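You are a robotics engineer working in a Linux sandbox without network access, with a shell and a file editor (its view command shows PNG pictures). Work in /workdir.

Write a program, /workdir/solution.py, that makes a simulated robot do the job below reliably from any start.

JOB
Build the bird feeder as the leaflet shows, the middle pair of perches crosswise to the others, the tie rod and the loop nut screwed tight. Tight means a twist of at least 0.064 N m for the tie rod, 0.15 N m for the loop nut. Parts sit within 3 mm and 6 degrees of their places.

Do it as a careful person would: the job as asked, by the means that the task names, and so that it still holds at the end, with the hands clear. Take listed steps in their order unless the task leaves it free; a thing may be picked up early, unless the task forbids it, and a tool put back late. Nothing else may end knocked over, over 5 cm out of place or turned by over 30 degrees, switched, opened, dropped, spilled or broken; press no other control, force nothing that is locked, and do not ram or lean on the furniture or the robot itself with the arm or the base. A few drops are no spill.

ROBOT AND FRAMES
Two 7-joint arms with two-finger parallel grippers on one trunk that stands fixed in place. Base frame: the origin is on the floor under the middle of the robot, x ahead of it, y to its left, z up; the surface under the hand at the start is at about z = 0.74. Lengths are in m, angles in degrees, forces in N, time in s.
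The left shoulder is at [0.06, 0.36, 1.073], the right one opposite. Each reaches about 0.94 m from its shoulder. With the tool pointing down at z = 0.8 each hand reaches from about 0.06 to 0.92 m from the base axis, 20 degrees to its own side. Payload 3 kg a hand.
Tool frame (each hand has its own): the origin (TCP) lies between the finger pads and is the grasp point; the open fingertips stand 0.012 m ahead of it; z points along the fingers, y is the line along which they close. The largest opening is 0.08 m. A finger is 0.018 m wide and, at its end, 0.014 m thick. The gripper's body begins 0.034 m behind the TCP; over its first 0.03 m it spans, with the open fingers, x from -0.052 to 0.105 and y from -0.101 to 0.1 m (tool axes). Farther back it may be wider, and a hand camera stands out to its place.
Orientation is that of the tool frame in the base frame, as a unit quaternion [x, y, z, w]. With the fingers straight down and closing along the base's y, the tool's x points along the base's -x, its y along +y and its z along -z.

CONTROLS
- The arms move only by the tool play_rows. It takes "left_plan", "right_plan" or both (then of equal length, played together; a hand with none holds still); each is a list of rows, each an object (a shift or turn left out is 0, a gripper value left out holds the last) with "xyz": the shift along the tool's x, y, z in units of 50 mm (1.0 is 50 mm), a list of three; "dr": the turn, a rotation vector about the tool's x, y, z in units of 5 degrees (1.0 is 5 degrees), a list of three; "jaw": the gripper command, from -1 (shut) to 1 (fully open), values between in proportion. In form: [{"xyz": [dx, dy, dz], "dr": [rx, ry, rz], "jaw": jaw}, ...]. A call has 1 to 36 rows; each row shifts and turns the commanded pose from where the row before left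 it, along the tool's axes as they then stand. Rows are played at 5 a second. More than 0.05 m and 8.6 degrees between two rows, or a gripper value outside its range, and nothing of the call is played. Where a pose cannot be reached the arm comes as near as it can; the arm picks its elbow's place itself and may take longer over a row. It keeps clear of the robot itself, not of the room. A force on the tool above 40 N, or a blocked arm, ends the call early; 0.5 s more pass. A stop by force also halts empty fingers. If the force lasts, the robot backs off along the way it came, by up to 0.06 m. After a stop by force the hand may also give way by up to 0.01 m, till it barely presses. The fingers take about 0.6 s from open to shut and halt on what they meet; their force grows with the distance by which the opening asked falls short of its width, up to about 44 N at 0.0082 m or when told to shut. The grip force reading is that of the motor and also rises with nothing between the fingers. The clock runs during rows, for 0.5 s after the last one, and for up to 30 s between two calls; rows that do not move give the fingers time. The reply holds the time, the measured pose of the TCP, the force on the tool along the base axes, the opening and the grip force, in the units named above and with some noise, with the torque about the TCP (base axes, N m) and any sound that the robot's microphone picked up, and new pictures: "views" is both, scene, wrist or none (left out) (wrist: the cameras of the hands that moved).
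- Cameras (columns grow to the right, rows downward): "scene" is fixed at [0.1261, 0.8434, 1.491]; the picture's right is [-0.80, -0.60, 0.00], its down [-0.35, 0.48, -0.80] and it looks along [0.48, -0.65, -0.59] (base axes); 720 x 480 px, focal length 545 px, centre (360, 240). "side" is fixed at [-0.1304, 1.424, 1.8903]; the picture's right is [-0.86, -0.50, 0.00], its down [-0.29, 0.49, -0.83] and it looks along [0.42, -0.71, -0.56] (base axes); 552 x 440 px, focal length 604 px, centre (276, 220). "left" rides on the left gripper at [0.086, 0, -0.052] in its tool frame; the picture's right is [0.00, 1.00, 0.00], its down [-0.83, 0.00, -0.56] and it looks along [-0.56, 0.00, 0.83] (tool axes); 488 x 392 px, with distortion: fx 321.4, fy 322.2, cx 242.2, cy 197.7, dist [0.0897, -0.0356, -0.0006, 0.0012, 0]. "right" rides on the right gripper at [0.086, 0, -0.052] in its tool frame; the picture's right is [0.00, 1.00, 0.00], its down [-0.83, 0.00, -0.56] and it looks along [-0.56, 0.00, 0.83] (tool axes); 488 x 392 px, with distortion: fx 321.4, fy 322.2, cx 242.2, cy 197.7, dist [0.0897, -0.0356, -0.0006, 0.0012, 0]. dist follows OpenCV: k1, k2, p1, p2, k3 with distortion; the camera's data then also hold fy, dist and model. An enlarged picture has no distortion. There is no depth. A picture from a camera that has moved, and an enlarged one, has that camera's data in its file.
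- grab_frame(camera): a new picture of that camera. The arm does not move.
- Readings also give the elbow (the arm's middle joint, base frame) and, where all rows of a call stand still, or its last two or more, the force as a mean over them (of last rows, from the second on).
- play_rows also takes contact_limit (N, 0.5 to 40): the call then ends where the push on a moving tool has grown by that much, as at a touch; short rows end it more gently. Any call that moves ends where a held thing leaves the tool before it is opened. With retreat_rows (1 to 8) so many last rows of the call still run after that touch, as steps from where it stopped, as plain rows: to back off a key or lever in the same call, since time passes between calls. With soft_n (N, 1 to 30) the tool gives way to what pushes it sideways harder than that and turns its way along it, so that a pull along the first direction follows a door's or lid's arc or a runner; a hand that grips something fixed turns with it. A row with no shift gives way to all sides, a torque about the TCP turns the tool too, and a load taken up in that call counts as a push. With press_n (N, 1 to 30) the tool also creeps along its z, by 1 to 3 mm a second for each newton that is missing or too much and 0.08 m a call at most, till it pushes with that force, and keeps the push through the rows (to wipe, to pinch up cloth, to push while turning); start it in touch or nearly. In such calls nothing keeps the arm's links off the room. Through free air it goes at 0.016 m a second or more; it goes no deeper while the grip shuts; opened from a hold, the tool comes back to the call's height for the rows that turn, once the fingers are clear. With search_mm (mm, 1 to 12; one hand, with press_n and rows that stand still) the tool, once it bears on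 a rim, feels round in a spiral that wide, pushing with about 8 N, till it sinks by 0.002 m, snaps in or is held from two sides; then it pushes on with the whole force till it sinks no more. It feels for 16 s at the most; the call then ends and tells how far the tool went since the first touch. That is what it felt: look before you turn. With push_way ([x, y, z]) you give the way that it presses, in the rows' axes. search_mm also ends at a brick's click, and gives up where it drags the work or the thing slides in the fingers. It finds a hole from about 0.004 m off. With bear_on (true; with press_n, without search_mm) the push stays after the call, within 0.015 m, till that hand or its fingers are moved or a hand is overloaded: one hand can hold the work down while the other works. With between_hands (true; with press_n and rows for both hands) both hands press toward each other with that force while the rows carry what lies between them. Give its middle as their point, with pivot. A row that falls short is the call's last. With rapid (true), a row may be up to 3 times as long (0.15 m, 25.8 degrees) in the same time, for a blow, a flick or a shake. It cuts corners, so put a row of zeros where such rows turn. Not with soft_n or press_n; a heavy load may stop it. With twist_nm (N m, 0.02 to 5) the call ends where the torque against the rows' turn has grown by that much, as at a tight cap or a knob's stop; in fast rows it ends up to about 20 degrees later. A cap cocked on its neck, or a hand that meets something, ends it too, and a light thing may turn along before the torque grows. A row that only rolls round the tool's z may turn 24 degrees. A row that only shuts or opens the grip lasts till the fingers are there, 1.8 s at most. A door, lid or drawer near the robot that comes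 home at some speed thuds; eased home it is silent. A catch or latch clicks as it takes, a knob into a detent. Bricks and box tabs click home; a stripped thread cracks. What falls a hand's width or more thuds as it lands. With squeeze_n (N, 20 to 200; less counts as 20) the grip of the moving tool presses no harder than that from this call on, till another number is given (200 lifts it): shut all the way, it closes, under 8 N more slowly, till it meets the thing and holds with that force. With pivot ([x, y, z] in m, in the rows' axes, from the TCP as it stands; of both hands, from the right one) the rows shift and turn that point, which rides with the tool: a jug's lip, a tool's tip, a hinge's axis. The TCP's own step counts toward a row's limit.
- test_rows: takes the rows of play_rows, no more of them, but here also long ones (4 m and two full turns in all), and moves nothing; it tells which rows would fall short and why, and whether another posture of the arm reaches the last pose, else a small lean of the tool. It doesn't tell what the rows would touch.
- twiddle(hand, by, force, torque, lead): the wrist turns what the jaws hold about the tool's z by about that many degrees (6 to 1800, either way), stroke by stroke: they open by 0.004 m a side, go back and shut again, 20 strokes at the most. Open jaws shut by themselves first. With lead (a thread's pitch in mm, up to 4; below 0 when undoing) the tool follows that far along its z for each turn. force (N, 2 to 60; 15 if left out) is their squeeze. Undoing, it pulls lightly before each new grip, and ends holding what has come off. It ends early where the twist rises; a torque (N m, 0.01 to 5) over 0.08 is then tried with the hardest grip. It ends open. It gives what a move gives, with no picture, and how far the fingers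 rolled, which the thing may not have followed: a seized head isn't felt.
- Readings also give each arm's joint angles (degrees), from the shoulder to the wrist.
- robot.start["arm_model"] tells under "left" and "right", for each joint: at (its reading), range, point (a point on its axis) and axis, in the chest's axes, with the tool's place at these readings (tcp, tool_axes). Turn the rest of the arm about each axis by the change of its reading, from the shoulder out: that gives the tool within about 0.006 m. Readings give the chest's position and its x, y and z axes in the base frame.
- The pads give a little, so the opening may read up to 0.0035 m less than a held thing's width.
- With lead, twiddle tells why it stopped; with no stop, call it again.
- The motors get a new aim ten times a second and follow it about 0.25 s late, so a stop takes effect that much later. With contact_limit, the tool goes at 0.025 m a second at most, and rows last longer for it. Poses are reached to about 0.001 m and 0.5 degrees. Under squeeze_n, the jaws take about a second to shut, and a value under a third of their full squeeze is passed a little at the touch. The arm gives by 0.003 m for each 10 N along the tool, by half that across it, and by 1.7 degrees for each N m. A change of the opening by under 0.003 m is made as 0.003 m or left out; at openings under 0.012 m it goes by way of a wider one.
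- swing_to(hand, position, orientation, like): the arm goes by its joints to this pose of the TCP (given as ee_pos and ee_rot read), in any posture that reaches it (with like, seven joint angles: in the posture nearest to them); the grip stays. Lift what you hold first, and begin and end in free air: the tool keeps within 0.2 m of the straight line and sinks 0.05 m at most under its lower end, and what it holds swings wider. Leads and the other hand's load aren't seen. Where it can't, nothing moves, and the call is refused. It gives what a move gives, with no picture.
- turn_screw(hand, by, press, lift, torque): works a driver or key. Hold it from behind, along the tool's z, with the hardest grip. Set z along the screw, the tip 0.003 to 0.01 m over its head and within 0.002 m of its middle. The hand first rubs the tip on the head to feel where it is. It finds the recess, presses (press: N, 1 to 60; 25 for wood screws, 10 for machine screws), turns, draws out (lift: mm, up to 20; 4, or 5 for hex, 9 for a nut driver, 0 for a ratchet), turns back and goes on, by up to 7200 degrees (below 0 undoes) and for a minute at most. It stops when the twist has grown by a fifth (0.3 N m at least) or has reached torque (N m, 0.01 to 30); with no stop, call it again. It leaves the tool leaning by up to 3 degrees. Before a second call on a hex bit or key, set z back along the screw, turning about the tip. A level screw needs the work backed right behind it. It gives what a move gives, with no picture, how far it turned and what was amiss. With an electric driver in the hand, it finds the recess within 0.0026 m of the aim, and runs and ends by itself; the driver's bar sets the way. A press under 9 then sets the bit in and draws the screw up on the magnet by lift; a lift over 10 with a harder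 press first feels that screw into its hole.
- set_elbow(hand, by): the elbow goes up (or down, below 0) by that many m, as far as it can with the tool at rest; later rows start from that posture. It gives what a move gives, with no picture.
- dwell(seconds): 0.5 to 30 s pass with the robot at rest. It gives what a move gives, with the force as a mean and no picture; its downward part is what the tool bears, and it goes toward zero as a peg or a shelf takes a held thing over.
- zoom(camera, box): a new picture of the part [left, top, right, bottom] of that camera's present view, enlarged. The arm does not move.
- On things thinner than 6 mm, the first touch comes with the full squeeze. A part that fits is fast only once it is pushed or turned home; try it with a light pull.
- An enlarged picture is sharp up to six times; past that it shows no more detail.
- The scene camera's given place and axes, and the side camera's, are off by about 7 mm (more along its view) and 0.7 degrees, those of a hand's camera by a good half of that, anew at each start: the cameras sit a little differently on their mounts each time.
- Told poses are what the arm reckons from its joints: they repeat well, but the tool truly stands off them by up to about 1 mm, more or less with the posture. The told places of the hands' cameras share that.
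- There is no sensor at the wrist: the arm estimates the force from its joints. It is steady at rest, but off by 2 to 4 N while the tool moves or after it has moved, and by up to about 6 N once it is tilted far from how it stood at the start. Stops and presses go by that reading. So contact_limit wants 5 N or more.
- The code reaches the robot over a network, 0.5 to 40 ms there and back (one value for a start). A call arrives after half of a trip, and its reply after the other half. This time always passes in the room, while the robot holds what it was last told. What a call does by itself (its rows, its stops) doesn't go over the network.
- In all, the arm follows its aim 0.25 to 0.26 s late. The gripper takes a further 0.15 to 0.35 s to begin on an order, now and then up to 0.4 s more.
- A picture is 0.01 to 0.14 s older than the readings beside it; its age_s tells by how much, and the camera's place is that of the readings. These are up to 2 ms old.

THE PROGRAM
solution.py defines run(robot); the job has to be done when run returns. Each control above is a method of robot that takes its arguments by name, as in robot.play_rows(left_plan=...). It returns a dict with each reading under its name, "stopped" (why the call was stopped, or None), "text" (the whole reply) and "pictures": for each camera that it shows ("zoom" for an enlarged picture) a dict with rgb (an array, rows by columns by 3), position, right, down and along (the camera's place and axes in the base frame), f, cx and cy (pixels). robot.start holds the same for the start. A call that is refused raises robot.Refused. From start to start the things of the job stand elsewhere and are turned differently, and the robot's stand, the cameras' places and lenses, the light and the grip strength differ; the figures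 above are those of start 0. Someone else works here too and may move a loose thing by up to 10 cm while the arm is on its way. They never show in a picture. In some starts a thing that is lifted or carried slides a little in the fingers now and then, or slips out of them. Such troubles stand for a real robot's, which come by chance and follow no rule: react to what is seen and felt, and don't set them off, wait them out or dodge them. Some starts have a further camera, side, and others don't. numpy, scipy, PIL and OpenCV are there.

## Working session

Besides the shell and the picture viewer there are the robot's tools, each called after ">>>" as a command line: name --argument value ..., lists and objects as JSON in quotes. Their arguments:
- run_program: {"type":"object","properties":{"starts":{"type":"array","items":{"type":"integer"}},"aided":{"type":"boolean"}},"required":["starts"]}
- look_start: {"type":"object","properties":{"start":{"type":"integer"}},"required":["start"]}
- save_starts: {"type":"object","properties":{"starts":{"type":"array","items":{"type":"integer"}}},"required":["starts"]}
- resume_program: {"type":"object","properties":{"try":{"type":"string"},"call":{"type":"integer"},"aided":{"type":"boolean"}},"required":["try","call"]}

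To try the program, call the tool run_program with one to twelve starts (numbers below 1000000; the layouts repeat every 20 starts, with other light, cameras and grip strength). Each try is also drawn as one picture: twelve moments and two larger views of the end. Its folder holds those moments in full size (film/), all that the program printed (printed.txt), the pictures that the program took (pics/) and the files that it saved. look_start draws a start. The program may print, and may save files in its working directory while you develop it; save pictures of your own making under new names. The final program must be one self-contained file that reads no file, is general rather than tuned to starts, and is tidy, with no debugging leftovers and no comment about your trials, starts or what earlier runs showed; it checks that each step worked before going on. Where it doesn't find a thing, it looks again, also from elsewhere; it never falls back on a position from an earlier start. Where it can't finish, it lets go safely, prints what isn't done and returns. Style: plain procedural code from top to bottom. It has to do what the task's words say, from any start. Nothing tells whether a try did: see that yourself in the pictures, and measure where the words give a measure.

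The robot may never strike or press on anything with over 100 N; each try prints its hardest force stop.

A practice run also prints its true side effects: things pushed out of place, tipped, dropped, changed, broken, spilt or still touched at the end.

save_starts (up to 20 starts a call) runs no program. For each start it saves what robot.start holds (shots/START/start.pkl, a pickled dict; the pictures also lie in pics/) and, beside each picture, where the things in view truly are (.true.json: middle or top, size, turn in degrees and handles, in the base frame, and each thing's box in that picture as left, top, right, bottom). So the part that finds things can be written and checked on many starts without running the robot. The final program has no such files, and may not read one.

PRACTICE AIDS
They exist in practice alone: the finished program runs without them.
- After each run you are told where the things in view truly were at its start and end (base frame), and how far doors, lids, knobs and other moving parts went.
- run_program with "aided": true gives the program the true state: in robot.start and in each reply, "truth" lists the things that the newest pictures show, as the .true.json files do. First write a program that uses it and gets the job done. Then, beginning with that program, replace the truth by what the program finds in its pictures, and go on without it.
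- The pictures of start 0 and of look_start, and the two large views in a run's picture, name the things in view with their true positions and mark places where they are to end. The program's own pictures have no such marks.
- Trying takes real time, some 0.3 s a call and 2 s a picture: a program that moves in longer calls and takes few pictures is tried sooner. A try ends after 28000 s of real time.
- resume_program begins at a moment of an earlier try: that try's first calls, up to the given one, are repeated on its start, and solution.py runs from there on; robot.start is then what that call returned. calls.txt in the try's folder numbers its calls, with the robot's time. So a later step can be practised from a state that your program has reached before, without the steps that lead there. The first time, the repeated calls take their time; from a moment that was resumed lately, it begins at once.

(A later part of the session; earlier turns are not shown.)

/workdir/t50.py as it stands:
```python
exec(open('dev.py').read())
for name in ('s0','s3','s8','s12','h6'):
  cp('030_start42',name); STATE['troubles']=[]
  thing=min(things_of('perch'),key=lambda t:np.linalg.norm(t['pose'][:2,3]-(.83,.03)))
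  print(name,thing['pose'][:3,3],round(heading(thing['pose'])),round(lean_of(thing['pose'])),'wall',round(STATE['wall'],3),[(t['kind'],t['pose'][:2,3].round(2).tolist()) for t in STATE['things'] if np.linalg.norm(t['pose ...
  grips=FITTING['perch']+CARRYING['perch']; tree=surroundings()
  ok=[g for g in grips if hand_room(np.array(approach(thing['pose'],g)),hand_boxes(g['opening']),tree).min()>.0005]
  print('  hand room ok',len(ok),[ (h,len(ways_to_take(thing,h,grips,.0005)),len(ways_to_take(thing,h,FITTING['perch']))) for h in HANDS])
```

```bash
cd /workdir && cat src/60_look.py
```

```text
# ---------------------------------------------------------------- looking with the hand cameras

SEEN = 0.33         # the share of a thing's edges that a picture has to show
CLEARLY = 0.48      # the same for a built part that another one is lined up by


def hand_screens(hand, place, count=None):
    """The triangles of the first of a hand's boxes, a little enlarged, with the tool at a pose."""
    boxes = [(frame, half + (2 * MM, 0, 3 * MM)) for frame, half in hand_boxes(gap(hand))[:count]]
    return apply(place, box_triangles(boxes))


def view_from(hand, place):
    """What a hand's camera takes in with the tool at a pose, without a picture."""
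    focal, centre, size = STATE["lens", hand]
    screens = np.concatenate([hand_screens(hand, place, 6), hand_screens(other(hand), tool_pose(other(hand)))])
    return {"pose": place @ CAMERA @ STATE["mount", hand], "f": focal, "centre": centre, "size": size, "hand": hand,
            "screens": screens}


def photograph(robot, hand, points=None):
    """A view without distortion from a hand's camera: of all that it sees, or enlarged round some points."""
    view = view_from(hand, tool_pose(hand))
    size = view["size"]
    middle, half = size / 2, size / 2
    if points is not None:
        pixels = project(view, points)[0]
        low, high = np.clip(pixels.min(0), 0, size), np.clip(pixels.max(0), 0, size)
        half = size / 2 * np.clip(np.max((high - low + 24) / size) * 1.15, 0.22, 1.0)
        middle = np.clip((low + high) / 2, half, size - half)
    picture = robot.zoom(camera=hand, box=np.r_[middle - half, middle + half].tolist())["pictures"]["zoom"]
    axes = Rotation.from_matrix(np.array([picture["right"], picture["down"], picture["along"]]).T).as_matrix()
    told = pose(picture["position"], axes)
    view.update(rgb=picture["rgb"], f=picture["f"], centre=np.array([picture["cx"], picture["cy"]]) - 0.5,
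                size=np.array(picture["rgb"].shape[1::-1]), told=told, pose=told @ STATE["mount", hand])
    return view


def corners_of(things):
    return np.concatenate([apply(thing["pose"], SHAPES[thing["kind"]]["corners"]) for thing in things])


def joined(things, frame):
    """The shapes of some things as one, in a frame."""
    parts = [(SHAPES[thing["kind"]], inverse(frame) @ thing["pose"]) for thing in things]
    return {"triangles": np.concatenate([apply(place, shape["triangles"]) for shape, place in parts]),
            "ends": np.concatenate([apply(place, shape["ends"]) for shape, place in parts]),
            "normals": np.concatenate([shape["normals"] @ place[:3, :3].T for shape, place in parts]),
            "crease": np.concatenate([shape["crease"] for shape, _ in parts])}


def measure(views, things, frame, spread, search):
    """The motion that takes some things, as one, to where the views show them, and the share of edges found.

    spread: how far (mm, degrees) they may be off along and about the frame's axes. search: in mm.
    """
    others = triangles_of(t for t in STATE["things"] if not any(t is thing for thing in things))
    place, share = fit_edges(views, joined(things, frame), frame, np.multiply(spread, [MM] * 3 + [1] * 3), search * MM,
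                             frame[:3, :3], others)
    return place @ inverse(frame), share


def share_shown(views, things):
    """The share of some things' edges that the views show just where the things are thought to be."""
    return measure(views, things, things[0]["pose"], [0.01] * 6, 0)[1]


def move_things(things, motion):
    for thing in things:
        place = motion @ thing["pose"]
        thing["pose"] = pose(place[:3, 3], Rotation.from_matrix(place[:3, :3]).as_matrix())


def free_hands(point):
    """The empty hands, the one nearer to a point first."""
    return [hand for hand in (HANDS if point[1] > 0 else HANDS[::-1]) if not held_by(hand)]


def facing(point, distance, tilt, yaw):
    """A pose of the tool in which its camera faces a point."""
    return shift(*point) @ tool(yaw, tilt) @ shift(*-(CAMERA @ (0, 0, distance, 1))[:3])


def look_at(robot, hands, point, distances, tilts, yaws=range(0, 360, 30), away_from=()):
    """Brings a camera to face a point with nothing high in between, unlike some earlier views; gives its hand."""
    tools = [facing(point, distance, tilt, yaw) for distance in distances for tilt in tilts for yaw in yaws]
    tree = surroundings()
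    choices = []
    for hand in hands:
        for cost, number, goal in workable(hand, [[place] for place in tools], hand_boxes(gap(hand)), tree, 0.02):
            eye = (tools[number] @ CAMERA)[:3, 3]
            sight = np.linspace(point + 0.07 * unit(eye - point), eye, 20)
            cost += 2 * (tree.query(sight)[0].min() < 0.02)
            cost += sum(4 * (unit(eye - point) @ unit(view["pose"][:3, 3] - point) > 0.88) for view in away_from)
            choices.append({"hand": hand, "posture": goal,
                            "cost": 0.5 * cost + 2 * detour(hand, goal) + 0.6 * hands.index(hand)})
    return travel_to_first(robot, sorted(choices, key=cost_of))["hand"]


def watching_postures(thing, place):
    """Postures from which the free hand's camera sees a held part over its place from the side, the best first."""
    holder, hand = thing["hand"], other(thing["hand"])
    options = [(distance, tilt, side * angle, roll) for distance in (0.26, 0.36, 0.48) for tilt in (16, 27, 38)
               for side in (1, -1) for angle in range(45, 136, 15) for roll in (0, 60, -60, 180)]
    tools = [facing(place[:3, 3], distance, tilt, heading(place) + 180 + angle) @ CAMERA @ turn("z", roll)
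             @ inverse(CAMERA) for distance, tilt, angle, roll in options]
    arm = arm_cloud(holder, posture(holder), gap(holder))
    tree = surroundings(extra=np.concatenate([arm + offset - 0.015 * UP for offset in 0.04 * BALL[:8]]))
    over = shift(z=0.018) @ place
    screens = np.concatenate([triangles_of(t for t in STATE["things"] if t is not thing),
                              hand_screens(holder, over @ inverse(thing["hold"]))])
    probes, links, choices = apply(over, SHAPES[thing["kind"]]["cloud"]), cKDTree(arm), []
    for cost, number, goal in workable(hand, [[each] for each in tools], hand_boxes(gap(hand)), tree, 0.02, 200):
        view, (distance, _, angle, _) = view_from(hand, tools[number]), options[number]
        shown = 1 - hidden(view, probes, screens).mean()
        if shown > 0.4 and links.query(np.linspace(place[:3, 3], view["pose"][:3, 3])[25:])[0].min() > 0.025:
            choices.append((0.3 * cost + detour(hand, goal) + distance + abs(abs(angle) - 80) / 90 - 3 * shown, goal))
    return [goal for _, goal in sorted(choices, key=lambda choice: choice[0])]


def post_watcher(robot, thing, place):
    """Brings the free hand's camera to watch a held part go into its place; gives that hand, or None."""
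    hand = other(thing["hand"])
    for goal in watching_postures(thing, place)[:3]:
        try:
            swing_there(robot, hand, goal)
            return hand
        except NoRoute as hitch:
            print("Watching from elsewhere:", hitch)
    return None


def view_on(robot, hand, support, points):
    """A view of some points, set right by where it shows a built part, if it does."""
    view = photograph(robot, hand, points)
    motion, share = measure([view], [support], support["pose"], (3, 3, 3, 0.3, 0.3, 0.5), 8)
    if share > CLEARLY:
        view["pose"] = inverse(motion) @ view["pose"]
    return view


def sweep(robot, offset=(0.0, 0.0)):
    """Wide views of the whole table."""
    views = []
    for hand in free_hands((0, 1)):
        side = 1 if hand == "left" else -1
        set_opening(robot, hand, 0.079)
        for x, y in ((0.68, 0.14), (0.68, 0.42), (0.38, 0.46), (0.38, 0.14)):
            try:
                look_at(robot, [hand], np.array([x + offset[0], side * (y + offset[1]), TABLE]), (0.5,), (-28, -14),
                        range(0, 360, 45))
                views.append(photograph(robot, hand))
            except Hitch as hitch:
                print("A view is left out:", hitch)
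    return views


def calibrate(hand, views, dish):
    """Finds how the camera sits on its mount, and where the dish is, from views of the dish; tells if they agree."""
    prior = np.diag(1 / np.r_[0.003, 0.003, 0.007, np.radians([0.3] * 3), 0.02, 0.02, 0.0005, np.radians([0.05, 0.05, 5])])
    amounts, guess = np.zeros(12), dish["pose"]
    for size in (0.008, 0.002):
        rows, values = [prior], [-prior @ amounts]
        for view in views:
            place, share = fit_edges([view], SHAPES["dish"], dish["pose"], (size, size, 1.3 * size, 1, 1, 3), 1.7 * size)
            if share < 0.5:
                continue
            matrix = edge_equations(view, place, *edge_samples(view, SHAPES["dish"], place), 1.8)[0]
            spread = np.linalg.inv(matrix.T @ matrix + np.eye(6)) + np.diag(np.r_[[0.0004] * 3, [0.002] * 3] ** 2)
            weights = np.linalg.cholesky(np.linalg.inv(spread)).T
            axes, lever = view["pose"][:3, :3], np.cross(np.eye(3), place[:3, 3] - view["pose"][:3, 3])
            rows.append(weights @ np.block([[-axes, lever @ axes, np.eye(3), np.zeros((3, 3))],
                                            [np.zeros((3, 3)), -axes, np.zeros((3, 3)), np.eye(3)]]))
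            values.append(weights @ np.r_[place[:3, 3] - dish["pose"][:3, 3],
                                          rotation_vector(place[:3, :3] @ dish["pose"][:3, :3].T)])
        matrix, offsets = np.vstack(rows), np.concatenate(values)
        change = np.linalg.lstsq(matrix, offsets, rcond=None)[0]
        amounts = amounts + change
        STATE["mount", hand] = twist(amounts[:6])
        dish["pose"] = pose(guess[:3, 3] + amounts[6:9], twist(amounts[6:])[:3, :3] @ guess[:3, :3])
        for view in views:
            view["pose"] = view["told"] @ STATE["mount", hand]
    return len(rows) > 3 and np.abs(matrix @ change - offsets).max() < 6


def level(place):
    """The pose of a thing that stands upright on the table."""
    return shift(*place[:2, 3], TABLE) @ turn("z", heading(place))


def calibrate_on_dish(robot, hand):
    for _ in range(3):
        dish = find(robot, "dish")[0]
        STATE["mount", hand], dish["pose"], views = np.eye(4), level(dish["pose"]), []
        for yaw, tilt, distance in ((0, -30, 0.33), (90, -5, 0.19), (180, -34, 0.2), (270, -5, 0.19), (0, 10, 0.17)):
            try:
                look_at(robot, [hand], dish["pose"][:3, 3] + 0.02 * UP, (distance, distance + 0.06), (tilt, tilt - 15),
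                        (yaw - 30, yaw, yaw + 30))
                views.append(photograph(robot, hand, corners_of([dish])))
            except Hitch as hitch:
                print("A view is left out:", hitch)
        if calibrate(hand, views, dish):
            dish["pose"] = level(dish["pose"])
            return
        STATE["mount", hand] = np.eye(4)
        forget(dish)
    raise Hitch(f"the {hand} camera's views of the dish don't agree")


def search(robot, offset=(0.0, 0.0)):
    """Looks over the whole table for the loose parts, and whether the tie rod is in its stand."""
    views = sweep(robot, offset)
    for rod in [rod for rod in things_of("rod") if rod.get("standing")]:
        if measure(views, [rod], rod["pose"], (1, 1, 1, 2, 2, 0.01), 12)[1] < 0.38:
            forget(rod)
    for view in views:
        update_things(view)


def find(robot, kind):
    """The loose things of a kind; if none is known, the table is searched, from other places each time."""
    for offset in ((0.0, 0.0), (-0.08, 0.1), (0.08, -0.1), None):
        things = [thing for thing in things_of(kind) if not thing.get("built")]
        if things:
            return things
        if offset:
            search(robot, offset)
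    raise Hitch(f"no {kind} is to be seen")


def tell_ends_apart(robot, hand, rod):
    """Finds which way round the tie rod lies, by the lengths of its two threads."""
    views = [photograph(robot, hand, apply(rod["pose"], [(0, 0, z - 0.02), (0, 0, z + 0.02)])) for z in (0.01, 0.28)]
    middle, fits = shift(*SHAPES["rod"]["middle"]), []
    for guess in (rod["pose"], rod["pose"] @ middle @ turn("x", 180) @ inverse(middle)):
        rod["pose"] = guess
        motion, share = measure(views, [rod], guess @ middle, (2, 2, 4, 1, 1, 0.01), 6)
        fits.append((share, motion @ guess))
    rod["pose"], rod["rivals"] = max(fits, key=lambda fit: fit[0])[1], []


def find_bore(robot, tube):
    """Finds which way a lying tube runs: its outline is a cube's, but it is clear only along its bore."""
    middle, bore = middle_of("tube", tube["pose"]), tube["pose"][:3, 2]
    yaws = np.degrees(np.arctan2(bore[1], bore[0])) + np.arange(0, 360, 90)
    view = photograph(robot, look_at(robot, free_hands(middle), middle, (0.22, 0.3), (26, 32), yaws))
    clouded = read_mask(view, colour_masks(view)["pale"], middle + 0.002 * BALL)[0].mean() > 0.5
    if clouded == (abs(unit(middle - view["pose"][:3, 3]) @ bore) > 0.5):
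        tube["pose"] = shift(*middle) @ turn("z", 90) @ shift(*-middle) @ tube["pose"]
    tube["rivals"] = []


def look_closely(robot, thing):
    """Looks anew, from near by, at what lies where a loose thing was seen."""
    middle = middle_of(thing["kind"], thing["pose"])
    distance = 0.19 + 1.2 * SHAPES[thing["kind"]]["radius"]
    hand = look_at(robot, free_hands(middle), middle, (distance, distance + 0.05), (-20, -5),
                   away_from=STATE["misleading"][-2:])
    set_opening(robot, hand, 0.079)
    view = photograph(robot, hand)
    for near in loose_things():
        if np.linalg.norm(middle_of(near["kind"], near["pose"]) - middle) < 0.025:
            forget(near)
    update_things(view)
    nearby = [near for near in loose_things() if np.linalg.norm(middle_of(near["kind"], near["pose"]) - middle) < 0.06]
    for near in nearby:
        near["views"] = [view]
        if near["kind"] == "rod":
            tell_ends_apart(robot, hand, near)
        if near["kind"] == "tube" and abs(near["pose"][2, 2]) < 0.5:
            find_bore(robot, near)
    if not any(near["kind"] == thing["kind"] for near in nearby):
        update_things(photograph(robot, look_at(robot, [hand], middle, (0.42, 0.48), (-25, -10), away_from=[view])))


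def survey(robot):
    """Finds the leaflet, the rack and the parts, from high over them all, and calibrates the cameras."""
    views = []
    for offset in ((0.0, 0.0), (0.07, -0.08), (-0.07, 0.08)):
        views += sweep(robot, offset)
        if not things_of("leaflet"):
            find_leaflet(views)
        if not things_of("rack"):
            find_rack(views)
        if things_of("leaflet") and things_of("rack"):
            break
    for view in views:
        update_things(view)
    STATE["floor"] = TABLE + 0.055
    for hand in HANDS[::-1]:
        calibrate_on_dish(robot, hand)
    max(things_of("dish"), key=lambda dish: dish["score"])["built"] = True
    for view in views:
        view["pose"] = view["told"] @ STATE["mount", view["hand"]]
    for rack in things_of("rack"):
        rack["pose"] = level(fit_edges(views, SHAPES["rack"], rack["pose"], (0.01, 0.01, 0.001, 0.2, 0.2, 3), 0.012)[0])
        things_of("rod")[0]["pose"] = rack["pose"] @ shift(z=0.004)
    for thing in loose_things():
        forget(thing)
    for view in views:
        update_things(view)
    STATE["floor"] = TABLE + 0.0015
    likeliest = [thing for kind, number in NUMBERS.items()
                 for thing in sorted(things_of(kind), key=lambda thing: -thing["score"])[:number]]
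    STATE["area"] = Delaunay([thing["pose"][:2, 3] for thing in likeliest if thing["score"] > 0.5 or thing.get("built")])


def begin(robot):
    STATE.clear()
    STATE.update(now=robot.start, things=[], shunned=[], misleading=[], troubles=[], refused=[], astray=False,
                 floor=TABLE + ROD_TOP + 0.02, wall=1.0)
    set_up_arms(robot.start)
    for hand, side in (("left", 1), ("right", -1)):
        picture = robot.start["pictures"][hand]
        STATE["lens", hand] = picture["f"], np.array([picture["cx"], picture["cy"]]), np.array(picture["rgb"].shape[1::-1])
        STATE["mount", hand] = np.eye(4)
        STATE["home", hand] = reach_paths(hand, [[shift(0.33, 0.58 * side, 1.17) @ tool(0)]], surroundings())[0][0]
```

```bash
cd /workdir; ls shots; ls shots/2/pics; cat t13.py; nproc; free -g; python3 t50.py
```

```text
0
1
10
11
12
13
14
15
16
17
18
19
2
3
4
5
6
7
8
9
000_left.json
000_left.png
000_left.true.json
000_right.json
000_right.png
000_right.true.json
000_scene.json
000_scene.png
000_scene.true.json
000_side.json
000_side.png
000_side.true.json
from dev import *
for n in map(int,sys.argv[1:]):
    st=true_world(n); STATE['now']=st; things_of('dish')[0]['built']=True
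    for hand, side in (("left", 1), ("right", -1)): STATE["home", hand] = reach_paths(hand, [[shift(0.33, 0.58 * side, 1.17) @ tool(0)]], surroundings())[0][0]
    for hand in HANDS:
        p=st['pictures'][hand]; STATE['lens',hand]=p['f'],np.array([p['cx'],p['cy']]),np.array(p['rgb'].shape[1::-1]); STATE['mount',hand]=np.eye(4)
    STATE["area"] = Delaunay([thing["pose"][:2, 3] for thing in STATE["things"] if thing["kind"] != "leaflet"])
    STATE['things'].append(dict(kind='nut',pose=shift(.40,-.38,0)@turn('z',40*n)@RESTS['nut'][1],score=1))
    out=[]; t0=time.time()
    for step in LEAFLET:
        kind=step['kind']; fits={h:fitting_options(step,h) for h in HANDS}; fitters={h:[w['grip'] for w in ws] for h,ws in fits.items() if ws}
        things=[t for t in things_of(kind) if not t.get('built')]
        plans=[(w['cost']+f['cost'],t,w,f) for t in things for h in fitters for f in fits[h] for w in ways_to_take(t,h,[f['grip']])[:1]]
        if not fitters: out.append(kind+':NOFIT'); break
        if plans: c,t,w,f=min(plans,key=lambda p:p[0]); how=w['hand'][0].upper()
        else:
            t=things[0]; takes=sorted(best_of_each_grip(sorted((w for h in HANDS for w in ways_to_take(t,h,FITTING[kind]+CARRYING[kind])),key=cost_of)),key=cost_of)
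            r=plan_relay(t,takes,fitters); ho=None if r else plan_handover(t,takes,fitters); how='relay' if r else 'hand'+ho['hand'][0] if ho else 'NONE%d'%len(takes); f=min((w for ws in fits.values() for w in ws),key=cost_of); c=f['cost']
        if f['angle']: move_things(built_things(),spin(f['angle']))
        if kind=='perch':
            h=f['hand']; f2=ways_to_fit(step,h,[f['grip']])[0]; now=dict(st); T=chain(h,f2['posture'][None])[0][0]
            now[h+'_joint angles']=np.degrees(f2['posture']); now[h+'_ee_pos']=T[:3,3]; now[h+'_ee_rot']=Rotation.from_matrix(T[:3,:3]).as_quat(); now[h+'_finger_gap']=.013; now[other(h)+'_joint angles']=np.degrees(STATE['home',other(h)]); STATE['now']=now
            t.update(hand=h,hold=inverse(f['grip']['pose'])); t['pose']=T@t['hold']; t1=time.time(); ws=watching_postures(t,f2['place']); how+=f"[d{heading(f2['place']):.0f} w{len(ws)} {time.time()-t1:.0f}s]"; t['hand']=None; STATE['now']=st
        t.update(pose=seat_of(step,f['label']),built=True,standing=False); out.append(f"{kind[:2]}:{how}{f['angle'] or ''}({c:.1f})")
    print(n,' '.join(out),f'{time.time()-t0:.0f}s',flush=True)
2
               total        used        free      shared  buff/cache   available
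Mem:               3           0           2           0           0           3
Swap:              0           0           0
s0 [0.83   0.0151 0.7515] 83 13 wall 1.121 [('leaflet', [0.87, 0.26]), ('block', [0.65, 0.2]), ('perch', [0.63, -0.16]), ('perch', [0.64, -0.13]), ('perch', [0.83, 0.02]), ('tube', [0.78, 0.32]), ('tube', [0.74, 0.2])]
  hand room ok 22 [('left', 5, 0), ('right', 1, 0)]
s3 [0.83   0.0151 0.7515] 83 13 wall 1.121 [('leaflet', [0.87, 0.26]), ('block', [0.65, 0.2]), ('perch', [0.63, -0.16]), ('perch', [0.64, -0.13]), ('perch', [0.83, 0.02]), ('tube', [0.78, 0.32]), ('tube', [0.74, 0.2])]
  hand room ok 21 [('left', 0, 0), ('right', 0, 0)]
s8 [0.83   0.0151 0.7515] 83 13 wall 1.121 [('leaflet', [0.87, 0.26]), ('block', [0.65, 0.2]), ('perch', [0.83, 0.02]), ('tube', [0.74, 0.2])]
  hand room ok 19 [('left', 0, 0), ('right', 0, 0)]
s12 [0.83   0.0151 0.7515] 83 13 wall 1.121 [('leaflet', [0.87, 0.26]), ('perch', [0.83, 0.02]), ('tube', [0.74, 0.2])]
  hand room ok 8 [('left', 0, 0), ('right', 0, 0)]
h6 [0.8316 0.0151 0.7513] 86 13 wall 1.121 [('leaflet', [0.87, 0.26]), ('tube', [0.74, 0.2]), ('perch', [0.83, 0.02])]
  hand room ok 6 [('left', 0, 0), ('right', 0, 0)]
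```

```bash
cd /workdir && cat src/55_find.py
```

```text
# ---------------------------------------------------------------- finding things by their colour and outline

def trend(brightness, tint):
    """The usual tint at each brightness, as a curve."""
    terms = np.vander(brightness / 100, 3, increasing=True)
    factors = np.array([np.median(tint), 0, 0])
    for _ in range(6):
        weighted = terms.T / (1 + ((tint - terms @ factors) / 4) ** 2)
        factors = np.linalg.solve(weighted @ terms + np.diag([0, 0.002, 0.002]) * weighted[0].sum(), weighted @ tint)
    levels = np.linspace(*np.percentile(brightness, [1, 99]), 12)
    return levels, np.vander(levels / 100, 3, increasing=True) @ factors


def colour_masks(view):
    """The pixels that are greener, more golden, more orange, paler or much darker than the table's wood."""
    if "masks" not in view:
        red, green, blue = cv2.GaussianBlur(view["rgb"].astype(np.float32), (0, 0), 0.7).transpose(2, 0, 1)
        tints, richness = (red - green, green - blue), (green - blue) / (green + 20)
        wood = (tints[0] > 3) & (tints[0] < 1.6 * tints[1]) & (richness > 0.12) & (richness < 0.6)
        key = ("wood", view["hand"])
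        if key not in STATE or wood.mean() > 0.45:
            wood &= np.abs(richness / np.percentile(richness[wood], 60) - 1) < 0.35
            STATE[key] = [trend(green[wood][::7], tint[wood][::7]) for tint in tints], np.median(green[wood])
        curves, level = STATE[key]
        redness, yellowness = ((tint - np.interp(green, *curve)) / level for tint, curve in zip(tints, curves))
        greenish = (redness < -0.1) & (red < 0.87 * green)
        view["masks"] = {"green": greenish, "gold": (yellowness > 0.15) & (yellowness > redness) & ~greenish,
                         "orange": (redness > 0.15) & (redness > yellowness),
                         "pale": (yellowness < -0.09) & ~greenish & (green > 0.55 * level),
                         "dark": (green < 0.35 * level) & ~greenish}
    return view["masks"]


def paint(view, triangles, size=None, origin=0):
    """The pixels that the triangles cover, in the whole picture or in a window of it."""
    canvas = np.zeros(view["rgb"].shape[:2] if size is None else size[::-1], np.uint8)
    pixels, depth = project(view, triangles)
    side, other = pixels[:, 1] - pixels[:, 0], pixels[:, 2] - pixels[:, 0]
    facing = (side[:, 0] * other[:, 1] < side[:, 1] * other[:, 0]) & (depth.min(1) > 0.005)
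    for corners in np.clip((pixels[facing] - origin) * 16, -2e5, 2e5).astype(np.int32):
        cv2.fillConvexPoly(canvas, corners, 1, cv2.LINE_8, 4)
    return canvas


def grow(mask, pixels):
    return cv2.dilate(mask.astype(np.uint8), cv2.getStructuringElement(cv2.MORPH_ELLIPSE, (2 * pixels + 1,) * 2))


def middle_of(kind, place):
    return apply(place, SHAPES[kind]["middle"])


def triangles_of(things):
    return np.concatenate([NOTHING] + [apply(t["pose"], SHAPES[t["kind"]]["triangles"]) for t in things])


def covered(view, things):
    """The pixels taken by the fingers and by these things."""
    return (grow(paint(view, view["screens"]), 9) | grow(paint(view, triangles_of(things)), 3)) > 0


def read_mask(view, mask, points):
    """The mask's values where points show, and whether they show."""
    pixels = project(view, points)[0]
    shown = inside(view, pixels)
    pixels = np.where(shown[..., None], pixels + 0.5, 0).astype(int)
    return mask[pixels[..., 1], pixels[..., 0]] & shown, shown


def share_in_view(view, kind, place, unknown):
    return read_mask(view, ~unknown, apply(place, SHAPES[kind]["cloud"][::3]))[0].mean()


def match_outline(view, kind, place, unknown, reach):
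    """Slides a part's outline over its colour by up to reach pixels; gives the best overlap (0 to 1) and pose."""
    masks = colour_masks(view)
    pixels = project(view, apply(place, SHAPES[kind]["corners"]))[0]
    rim = int(np.clip(np.ptp(pixels, axis=0).max() / 14, 2, 8))
    origin = np.floor(np.maximum(pixels.min(0), -300)).astype(int) - rim
    size = np.ceil(np.minimum(pixels.max(0), 800)).astype(int) + rim + 1 - origin
    if size.min() < 3:
        return 0.0, place
    body = paint(view, apply(place, SHAPES[kind]["triangles"]), size, origin)
    around = grow(body, rim) - grow(body, 1)
    known = ~(unknown | masks["dark"]) if COLOURS[kind] == "green" else ~unknown
    window = np.float32([[1, 0, reach - origin[0]], [0, 1, reach - origin[1]]])
    seen, known = (cv2.warpAffine(image.view(np.uint8), window, tuple(map(int, size + 2 * reach)))
                   for image in (masks[COLOURS[kind]] & known, known))
    within, shown, beside = (cv2.matchTemplate(image, template, cv2.TM_CCORR)
                             for image, template in ((seen, body), (known, body), (seen, around)))
    score = within / (shown + 0.25 * (int(body.sum()) - shown) + 1.5 * beside + 1)
    row, column = np.unravel_index(score.argmax(), score.shape)
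    middle = middle_of(kind, place)
    moved = point_at(view, project(view, middle)[0] + (column - reach, row - reach), middle[2])
    return float(score.max()), shift(*(moved - middle)) @ place


def over_rack(points, margin):
    """Which points lie over the rack's base, widened by a margin."""
    middles = [apply(inverse(rack["pose"]), points)[..., :2] - (0.113, 0.01) for rack in things_of("rack")]
    return np.any([np.all(np.abs(middle) < np.add((0.135, 0.03), margin), -1) for middle in middles], 0)


def rests_at(kind, point):
    """The ways in which a part can lie near a point: on the table, in the dish, on the rack or against it."""
    if kind == "rod":
        return RESTS[kind] + ASKEW[kind]
    if any(np.linalg.norm(dish["pose"][:2, 3] - point[:2]) < 0.07 for dish in things_of("dish") if dish.get("built")):
        return [shift(z=5.2 * MM) @ rest for rest in RESTS[kind]] + ASKEW.get(kind, [])
    if over_rack(point, 0.035):
        return RESTS[kind] + [shift(z=22 * MM) @ rest for rest in RESTS[kind]] + ASKEW.get(kind, [])
    return RESTS[kind]


def is_possible(kind, place):
    """Whether a part at a pose lies on the table and not inside the rack."""
    cloud = apply(place, SHAPES[kind]["cloud"])
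    return over_table(place[:3, 3]) and np.mean(over_rack(cloud, -0.002) & (cloud[:, 2] < TABLE + 0.019)) < 0.25


def propose(view, kind, pixel, unknown, reach):
    """Likely poses of a part that shows near a pixel, as (overlap, pose): two for each way in which it can lie."""
    proposals = []
    for rest in rests_at(kind, point_at(view, pixel, TABLE + 0.015)):
        span = 360 // min(len(SYMMETRIES[kind]), 4) if abs(rest[2, 2]) > 0.999 else 360
        matches = []
        for yaw in range(0, 1 if kind == "cone" and span < 360 else span, 4 if kind == "rod" else 12):
            place = turn("z", yaw) @ rest
            middle = middle_of(kind, place)
            matches.append(match_outline(view, kind, shift(*(point_at(view, pixel, middle[2]) - middle)) @ place,
                                         unknown, reach))
        peaks = [match for k, match in enumerate(matches)
                 if match[0] >= max(matches[k - 1][0], matches[(k + 1) % len(matches)][0])]
        proposals += [match_outline(view, kind, place, unknown, reach // 2 + 1)
                      for _, place in sorted(peaks, key=lambda match: -match[0])[:2]]
    return proposals


def in_rack(kind, point):
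    """The pose of a perch in the rack's hole nearest to a point, if there is one near."""
    places = [rack["pose"] @ shift((48 + 36 * k) * MM, 0, 22 * MM) @ turn("z", 90) @ turn("y", 2)
              for rack in things_of("rack") for k in range(6) if kind == "perch"]
    return [place for place in places if np.linalg.norm(middle_of(kind, place) - point) < 0.02]


def over_table(point):
    return 0.17 < point[0] < STATE["wall"] and abs(point[1]) < 0.8


def fit_on_table(view, kind, guess):
    return fit_edges([view], SHAPES[kind], guess, (0.006, 0.006, 0.001, 0.5, 0.5, 8), 0.004)


def explain_patch(view, colour, pixel, extent, unknown):
    """The part that best explains a coloured patch that is extent pixels long, with its score."""
    length = extent * project(view, point_at(view, pixel, TABLE))[1] / view["f"]
    proposals = []
    for kind in filter(is_wanted, NUMBERS):
        if COLOURS[kind] == colour and 0.8 < length / SHAPES[kind]["radius"] < 8:
            proposals += [(*match, kind) for match in propose(view, kind, pixel, unknown, int(0.4 * extent) + 2)]
            for place in in_rack(kind, point_at(view, pixel, TABLE + 0.027)):
                overlap, place = match_outline(view, kind, place, unknown, 6)
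                proposals.append((overlap + 0.2, place, kind))
    proposals = sorted((proposal for proposal in proposals if proposal[0] > 0.45 and is_possible(*proposal[:0:-1])),
                       key=lambda proposal: -proposal[0])
    best = {"score": 0.0}
    for overlap, place, kind in proposals[:6]:
        if share_in_view(view, kind, place, unknown) > 0.6:
            place, share = fit_on_table(view, kind, place)
            score = share * (overlap + match_outline(view, kind, place, unknown, 1)[0]) / 2
            if score > best["score"]:
                best = {"kind": kind, "pose": place, "score": score,
                        "rivals": [rival for _, rival, name in proposals if name == kind][:10]}
    return best


def screening(colour):
    """The things that a part of a colour can't be seen against."""
    return [t for t in STATE["things"] if t["kind"] != "rack" and (t["kind"] != "dish" or colour in ("green", "pale"))]


def update_things(view, colours=("green", "orange", "gold", "pale")):
    """Drops the loose parts that a wide view doesn't show where they were, and adds those it shows anew."""
    masks = colour_masks(view)
    for thing in loose_things():
        kind, depth = thing["kind"], project(view, thing["pose"][:3, 3])[1]
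        unknown = covered(view, [t for t in screening(COLOURS[kind]) if t is not thing])
        if share_in_view(view, kind, thing["pose"], unknown) > 0.6:
            overlap, place = match_outline(view, kind, thing["pose"], unknown, int(0.008 * view["f"] / depth))
            place, share = fit_on_table(view, kind, place if overlap > 0.5 else thing["pose"])
            if share * overlap < 0.25 and (share < 0.5 or overlap < 0.15):
                forget(thing)
            elif share * overlap > 0.8 * thing["score"]:
                thing.update(pose=place, score=share * overlap)
    for colour in colours:
        tried = np.zeros_like(masks[colour])
        for _ in range(16):
            unknown = covered(view, screening(colour))
            free = cv2.morphologyEx((masks[colour] & ~unknown & ~tried).view(np.uint8), cv2.MORPH_OPEN, np.ones((2, 2)))
            _, labels, stats, centres = cv2.connectedComponentsWithStats(free)
            spots = [point_at(view, centre, TABLE) for centre in np.nan_to_num(centres)]
            areas = [stats[k, 4] * (project(view, spot)[1] / view["f"]) ** 2 * (k > 0 and over_table(spot))
                     for k, spot in enumerate(spots)]
            patch = int(np.argmax(areas))
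            if areas[patch] < 0.0002:
                break
            best = explain_patch(view, colour, centres[patch], stats[patch, 2:4].max(), unknown)
            if best["score"] > 0.33:
                STATE["things"].append(best)
            else:
                tried |= labels == patch


def find_leaflet(views):
    """Finds the leaflet as a pale board with wood beyond its lower edge and its sides; the wall is just behind."""
    yaws, spots = range(-32, 33, 4), [(x, y, TABLE) for x in np.arange(0.5, 1.0, 0.012) for y in np.arange(-0.7, 0.7, 0.02)]
    places = np.tile(np.array([turn("z", yaw) for yaw in yaws]), (len(spots), 1, 1))
    places[:, :3, 3] = np.repeat(spots, len(yaws), axis=0)
    probes = [((0, y, 0.017), (-0.008, y, -0.006)) for y in (-0.18, -0.06, 0.06, 0.18)]
    probes += [((0, 0.195 * side, z), (0, 0.23 * side, z)) for side in (1, -1) for z in (0.025, 0.06)]
    total, count = np.zeros((2, len(probes), len(places)))
    for view in views:
        pale, free = colour_masks(view)["pale"], ~covered(view, [])
        for k, probe in enumerate(probes):
            on, off = (places[:, :3, :3] @ point + places[:, :3, 3] for point in apply(LEANING, probe))
            shown = read_mask(view, free, on)[0] & read_mask(view, free, off)[0]
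            total[k] += shown & read_mask(view, pale, on)[0] & ~read_mask(view, pale, off)[0]
            count[k] += shown
    score = np.mean(total / (count + 0.5), axis=0)
    if score.max() > 0.42:
        place = fit_edges(views, SHAPES["leaflet"], places[score.argmax()], (0.01, 0.01, 0.003, 0.1, 1, 3), 0.012)[0]
        STATE["things"].append({"kind": "leaflet", "pose": place, "fixed": True, "score": score.max()})
        STATE["wall"] = place[0, 3] + 0.25


def row_of_holes(view):
    """The best row of six dark or golden spots, spaced as the rack's holes are: its score and its middle's pose."""
    masks, green = colour_masks(view), view["rgb"][..., 1]
    spots = (masks["gold"] | (green < 0.62 * cv2.medianBlur(green, 15))) & ~covered(view, [])
    pitch = 0.002
    points = np.stack(np.meshgrid(np.arange(0.15, 1.0, pitch), np.arange(-0.8, 0.8, pitch), [TABLE + 0.025],
                                  indexing="ij"), -1)[:, :, 0]
    spot = read_mask(view, spots, points)[0].astype(np.float32)
    bare = read_mask(view, ~(spots | masks["pale"] | masks["green"] | masks["dark"]), points)[0].astype(np.float32)
    spot, bare = cv2.blur(grow(spot, 1).astype(np.float32), (3, 3)), cv2.blur(bare, (3, 3))
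    best = (-1.0, None)
    for yaw in range(0, 180, 2):
        way = turn("z", yaw)[:2, 0] * 0.018 / pitch
        score = sum(np.roll(spot if k % 2 else 0.5 * bare, tuple(np.round(-k * way).astype(int)), (0, 1))
                    for k in range(-6, 7)) / 9.5
        if score.max() > best[0]:
            best = (score.max(), shift(*points.reshape(-1, 3)[score.argmax(), :2], TABLE) @ turn("z", yaw))
    return best


def rod_shown(views, rack):
    """The share of the tie rod's edges that some views show over the stand of a rack at a pose."""
    place = rack @ shift(z=0.004)
    shares = [fit_edges([view], SHAPES["rod"], place, (0.006, 0.006, 0.001, 1.5, 1.5, 0.01), 0.01)[1]
              for view in views if share_in_view(view, "rod", place, covered(view, [])) > 0.4]
    return sum(shares) / max(len(shares), 1)


def fit_rack(view, guess):
    for search in (0.045, 0.004):
        guess, share = fit_edges([view], SHAPES["rack"], guess, (search, search, 0.001, 0.2, 0.2, 3), search)
    return guess, share * share_in_view(view, "rack", guess, covered(view, [])) ** 0.5


def find_rack(views):
    """Finds the rack by its holes, its edges and the tie rod that stands in one of its ends."""
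    rows = sorted(((*row_of_holes(view), view) for view in views), key=lambda row: -row[0])
    fits = []
    for score, middle, view in rows[:4]:
        for end in quarters(2):
            place, share = max((fit_rack(view, middle @ end @ turn("z", yaw) @ shift(-0.138))
                                for yaw in range(-12, 13, 3)), key=lambda fit: fit[1])
            fits.append((place, score * (share + rod_shown(views, place)) / 2))
    place, score = max(fits, key=lambda fit: fit[1])
    if score > 0.39:
        STATE["things"].append({"kind": "rack", "pose": place, "fixed": True, "score": score})
        expect_rod_in_stand()


def expect_rod_in_stand():
    for rack in things_of("rack"):
        STATE["things"].append({"kind": "rod", "pose": rack["pose"] @ shift(z=0.004), "standing": True, "score": 0.6})


def things_of(kind):
    return [thing for thing in STATE["things"] if thing["kind"] == kind]


def loose_things():
    return [thing for thing in STATE["things"] if not any(map(thing.get, ("fixed", "standing", "built", "hand")))]


def is_wanted(kind):
    """Whether a part of some kind may still lie about."""
    return sum(any(map(thing.get, ("standing", "built", "hand"))) for thing in things_of(kind)) < NUMBERS[kind]


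def built_things():
    return [thing for thing in STATE["things"] if thing.get("built")]


def forget(thing):
    STATE["things"] = [other for other in STATE["things"] if other is not thing]
```

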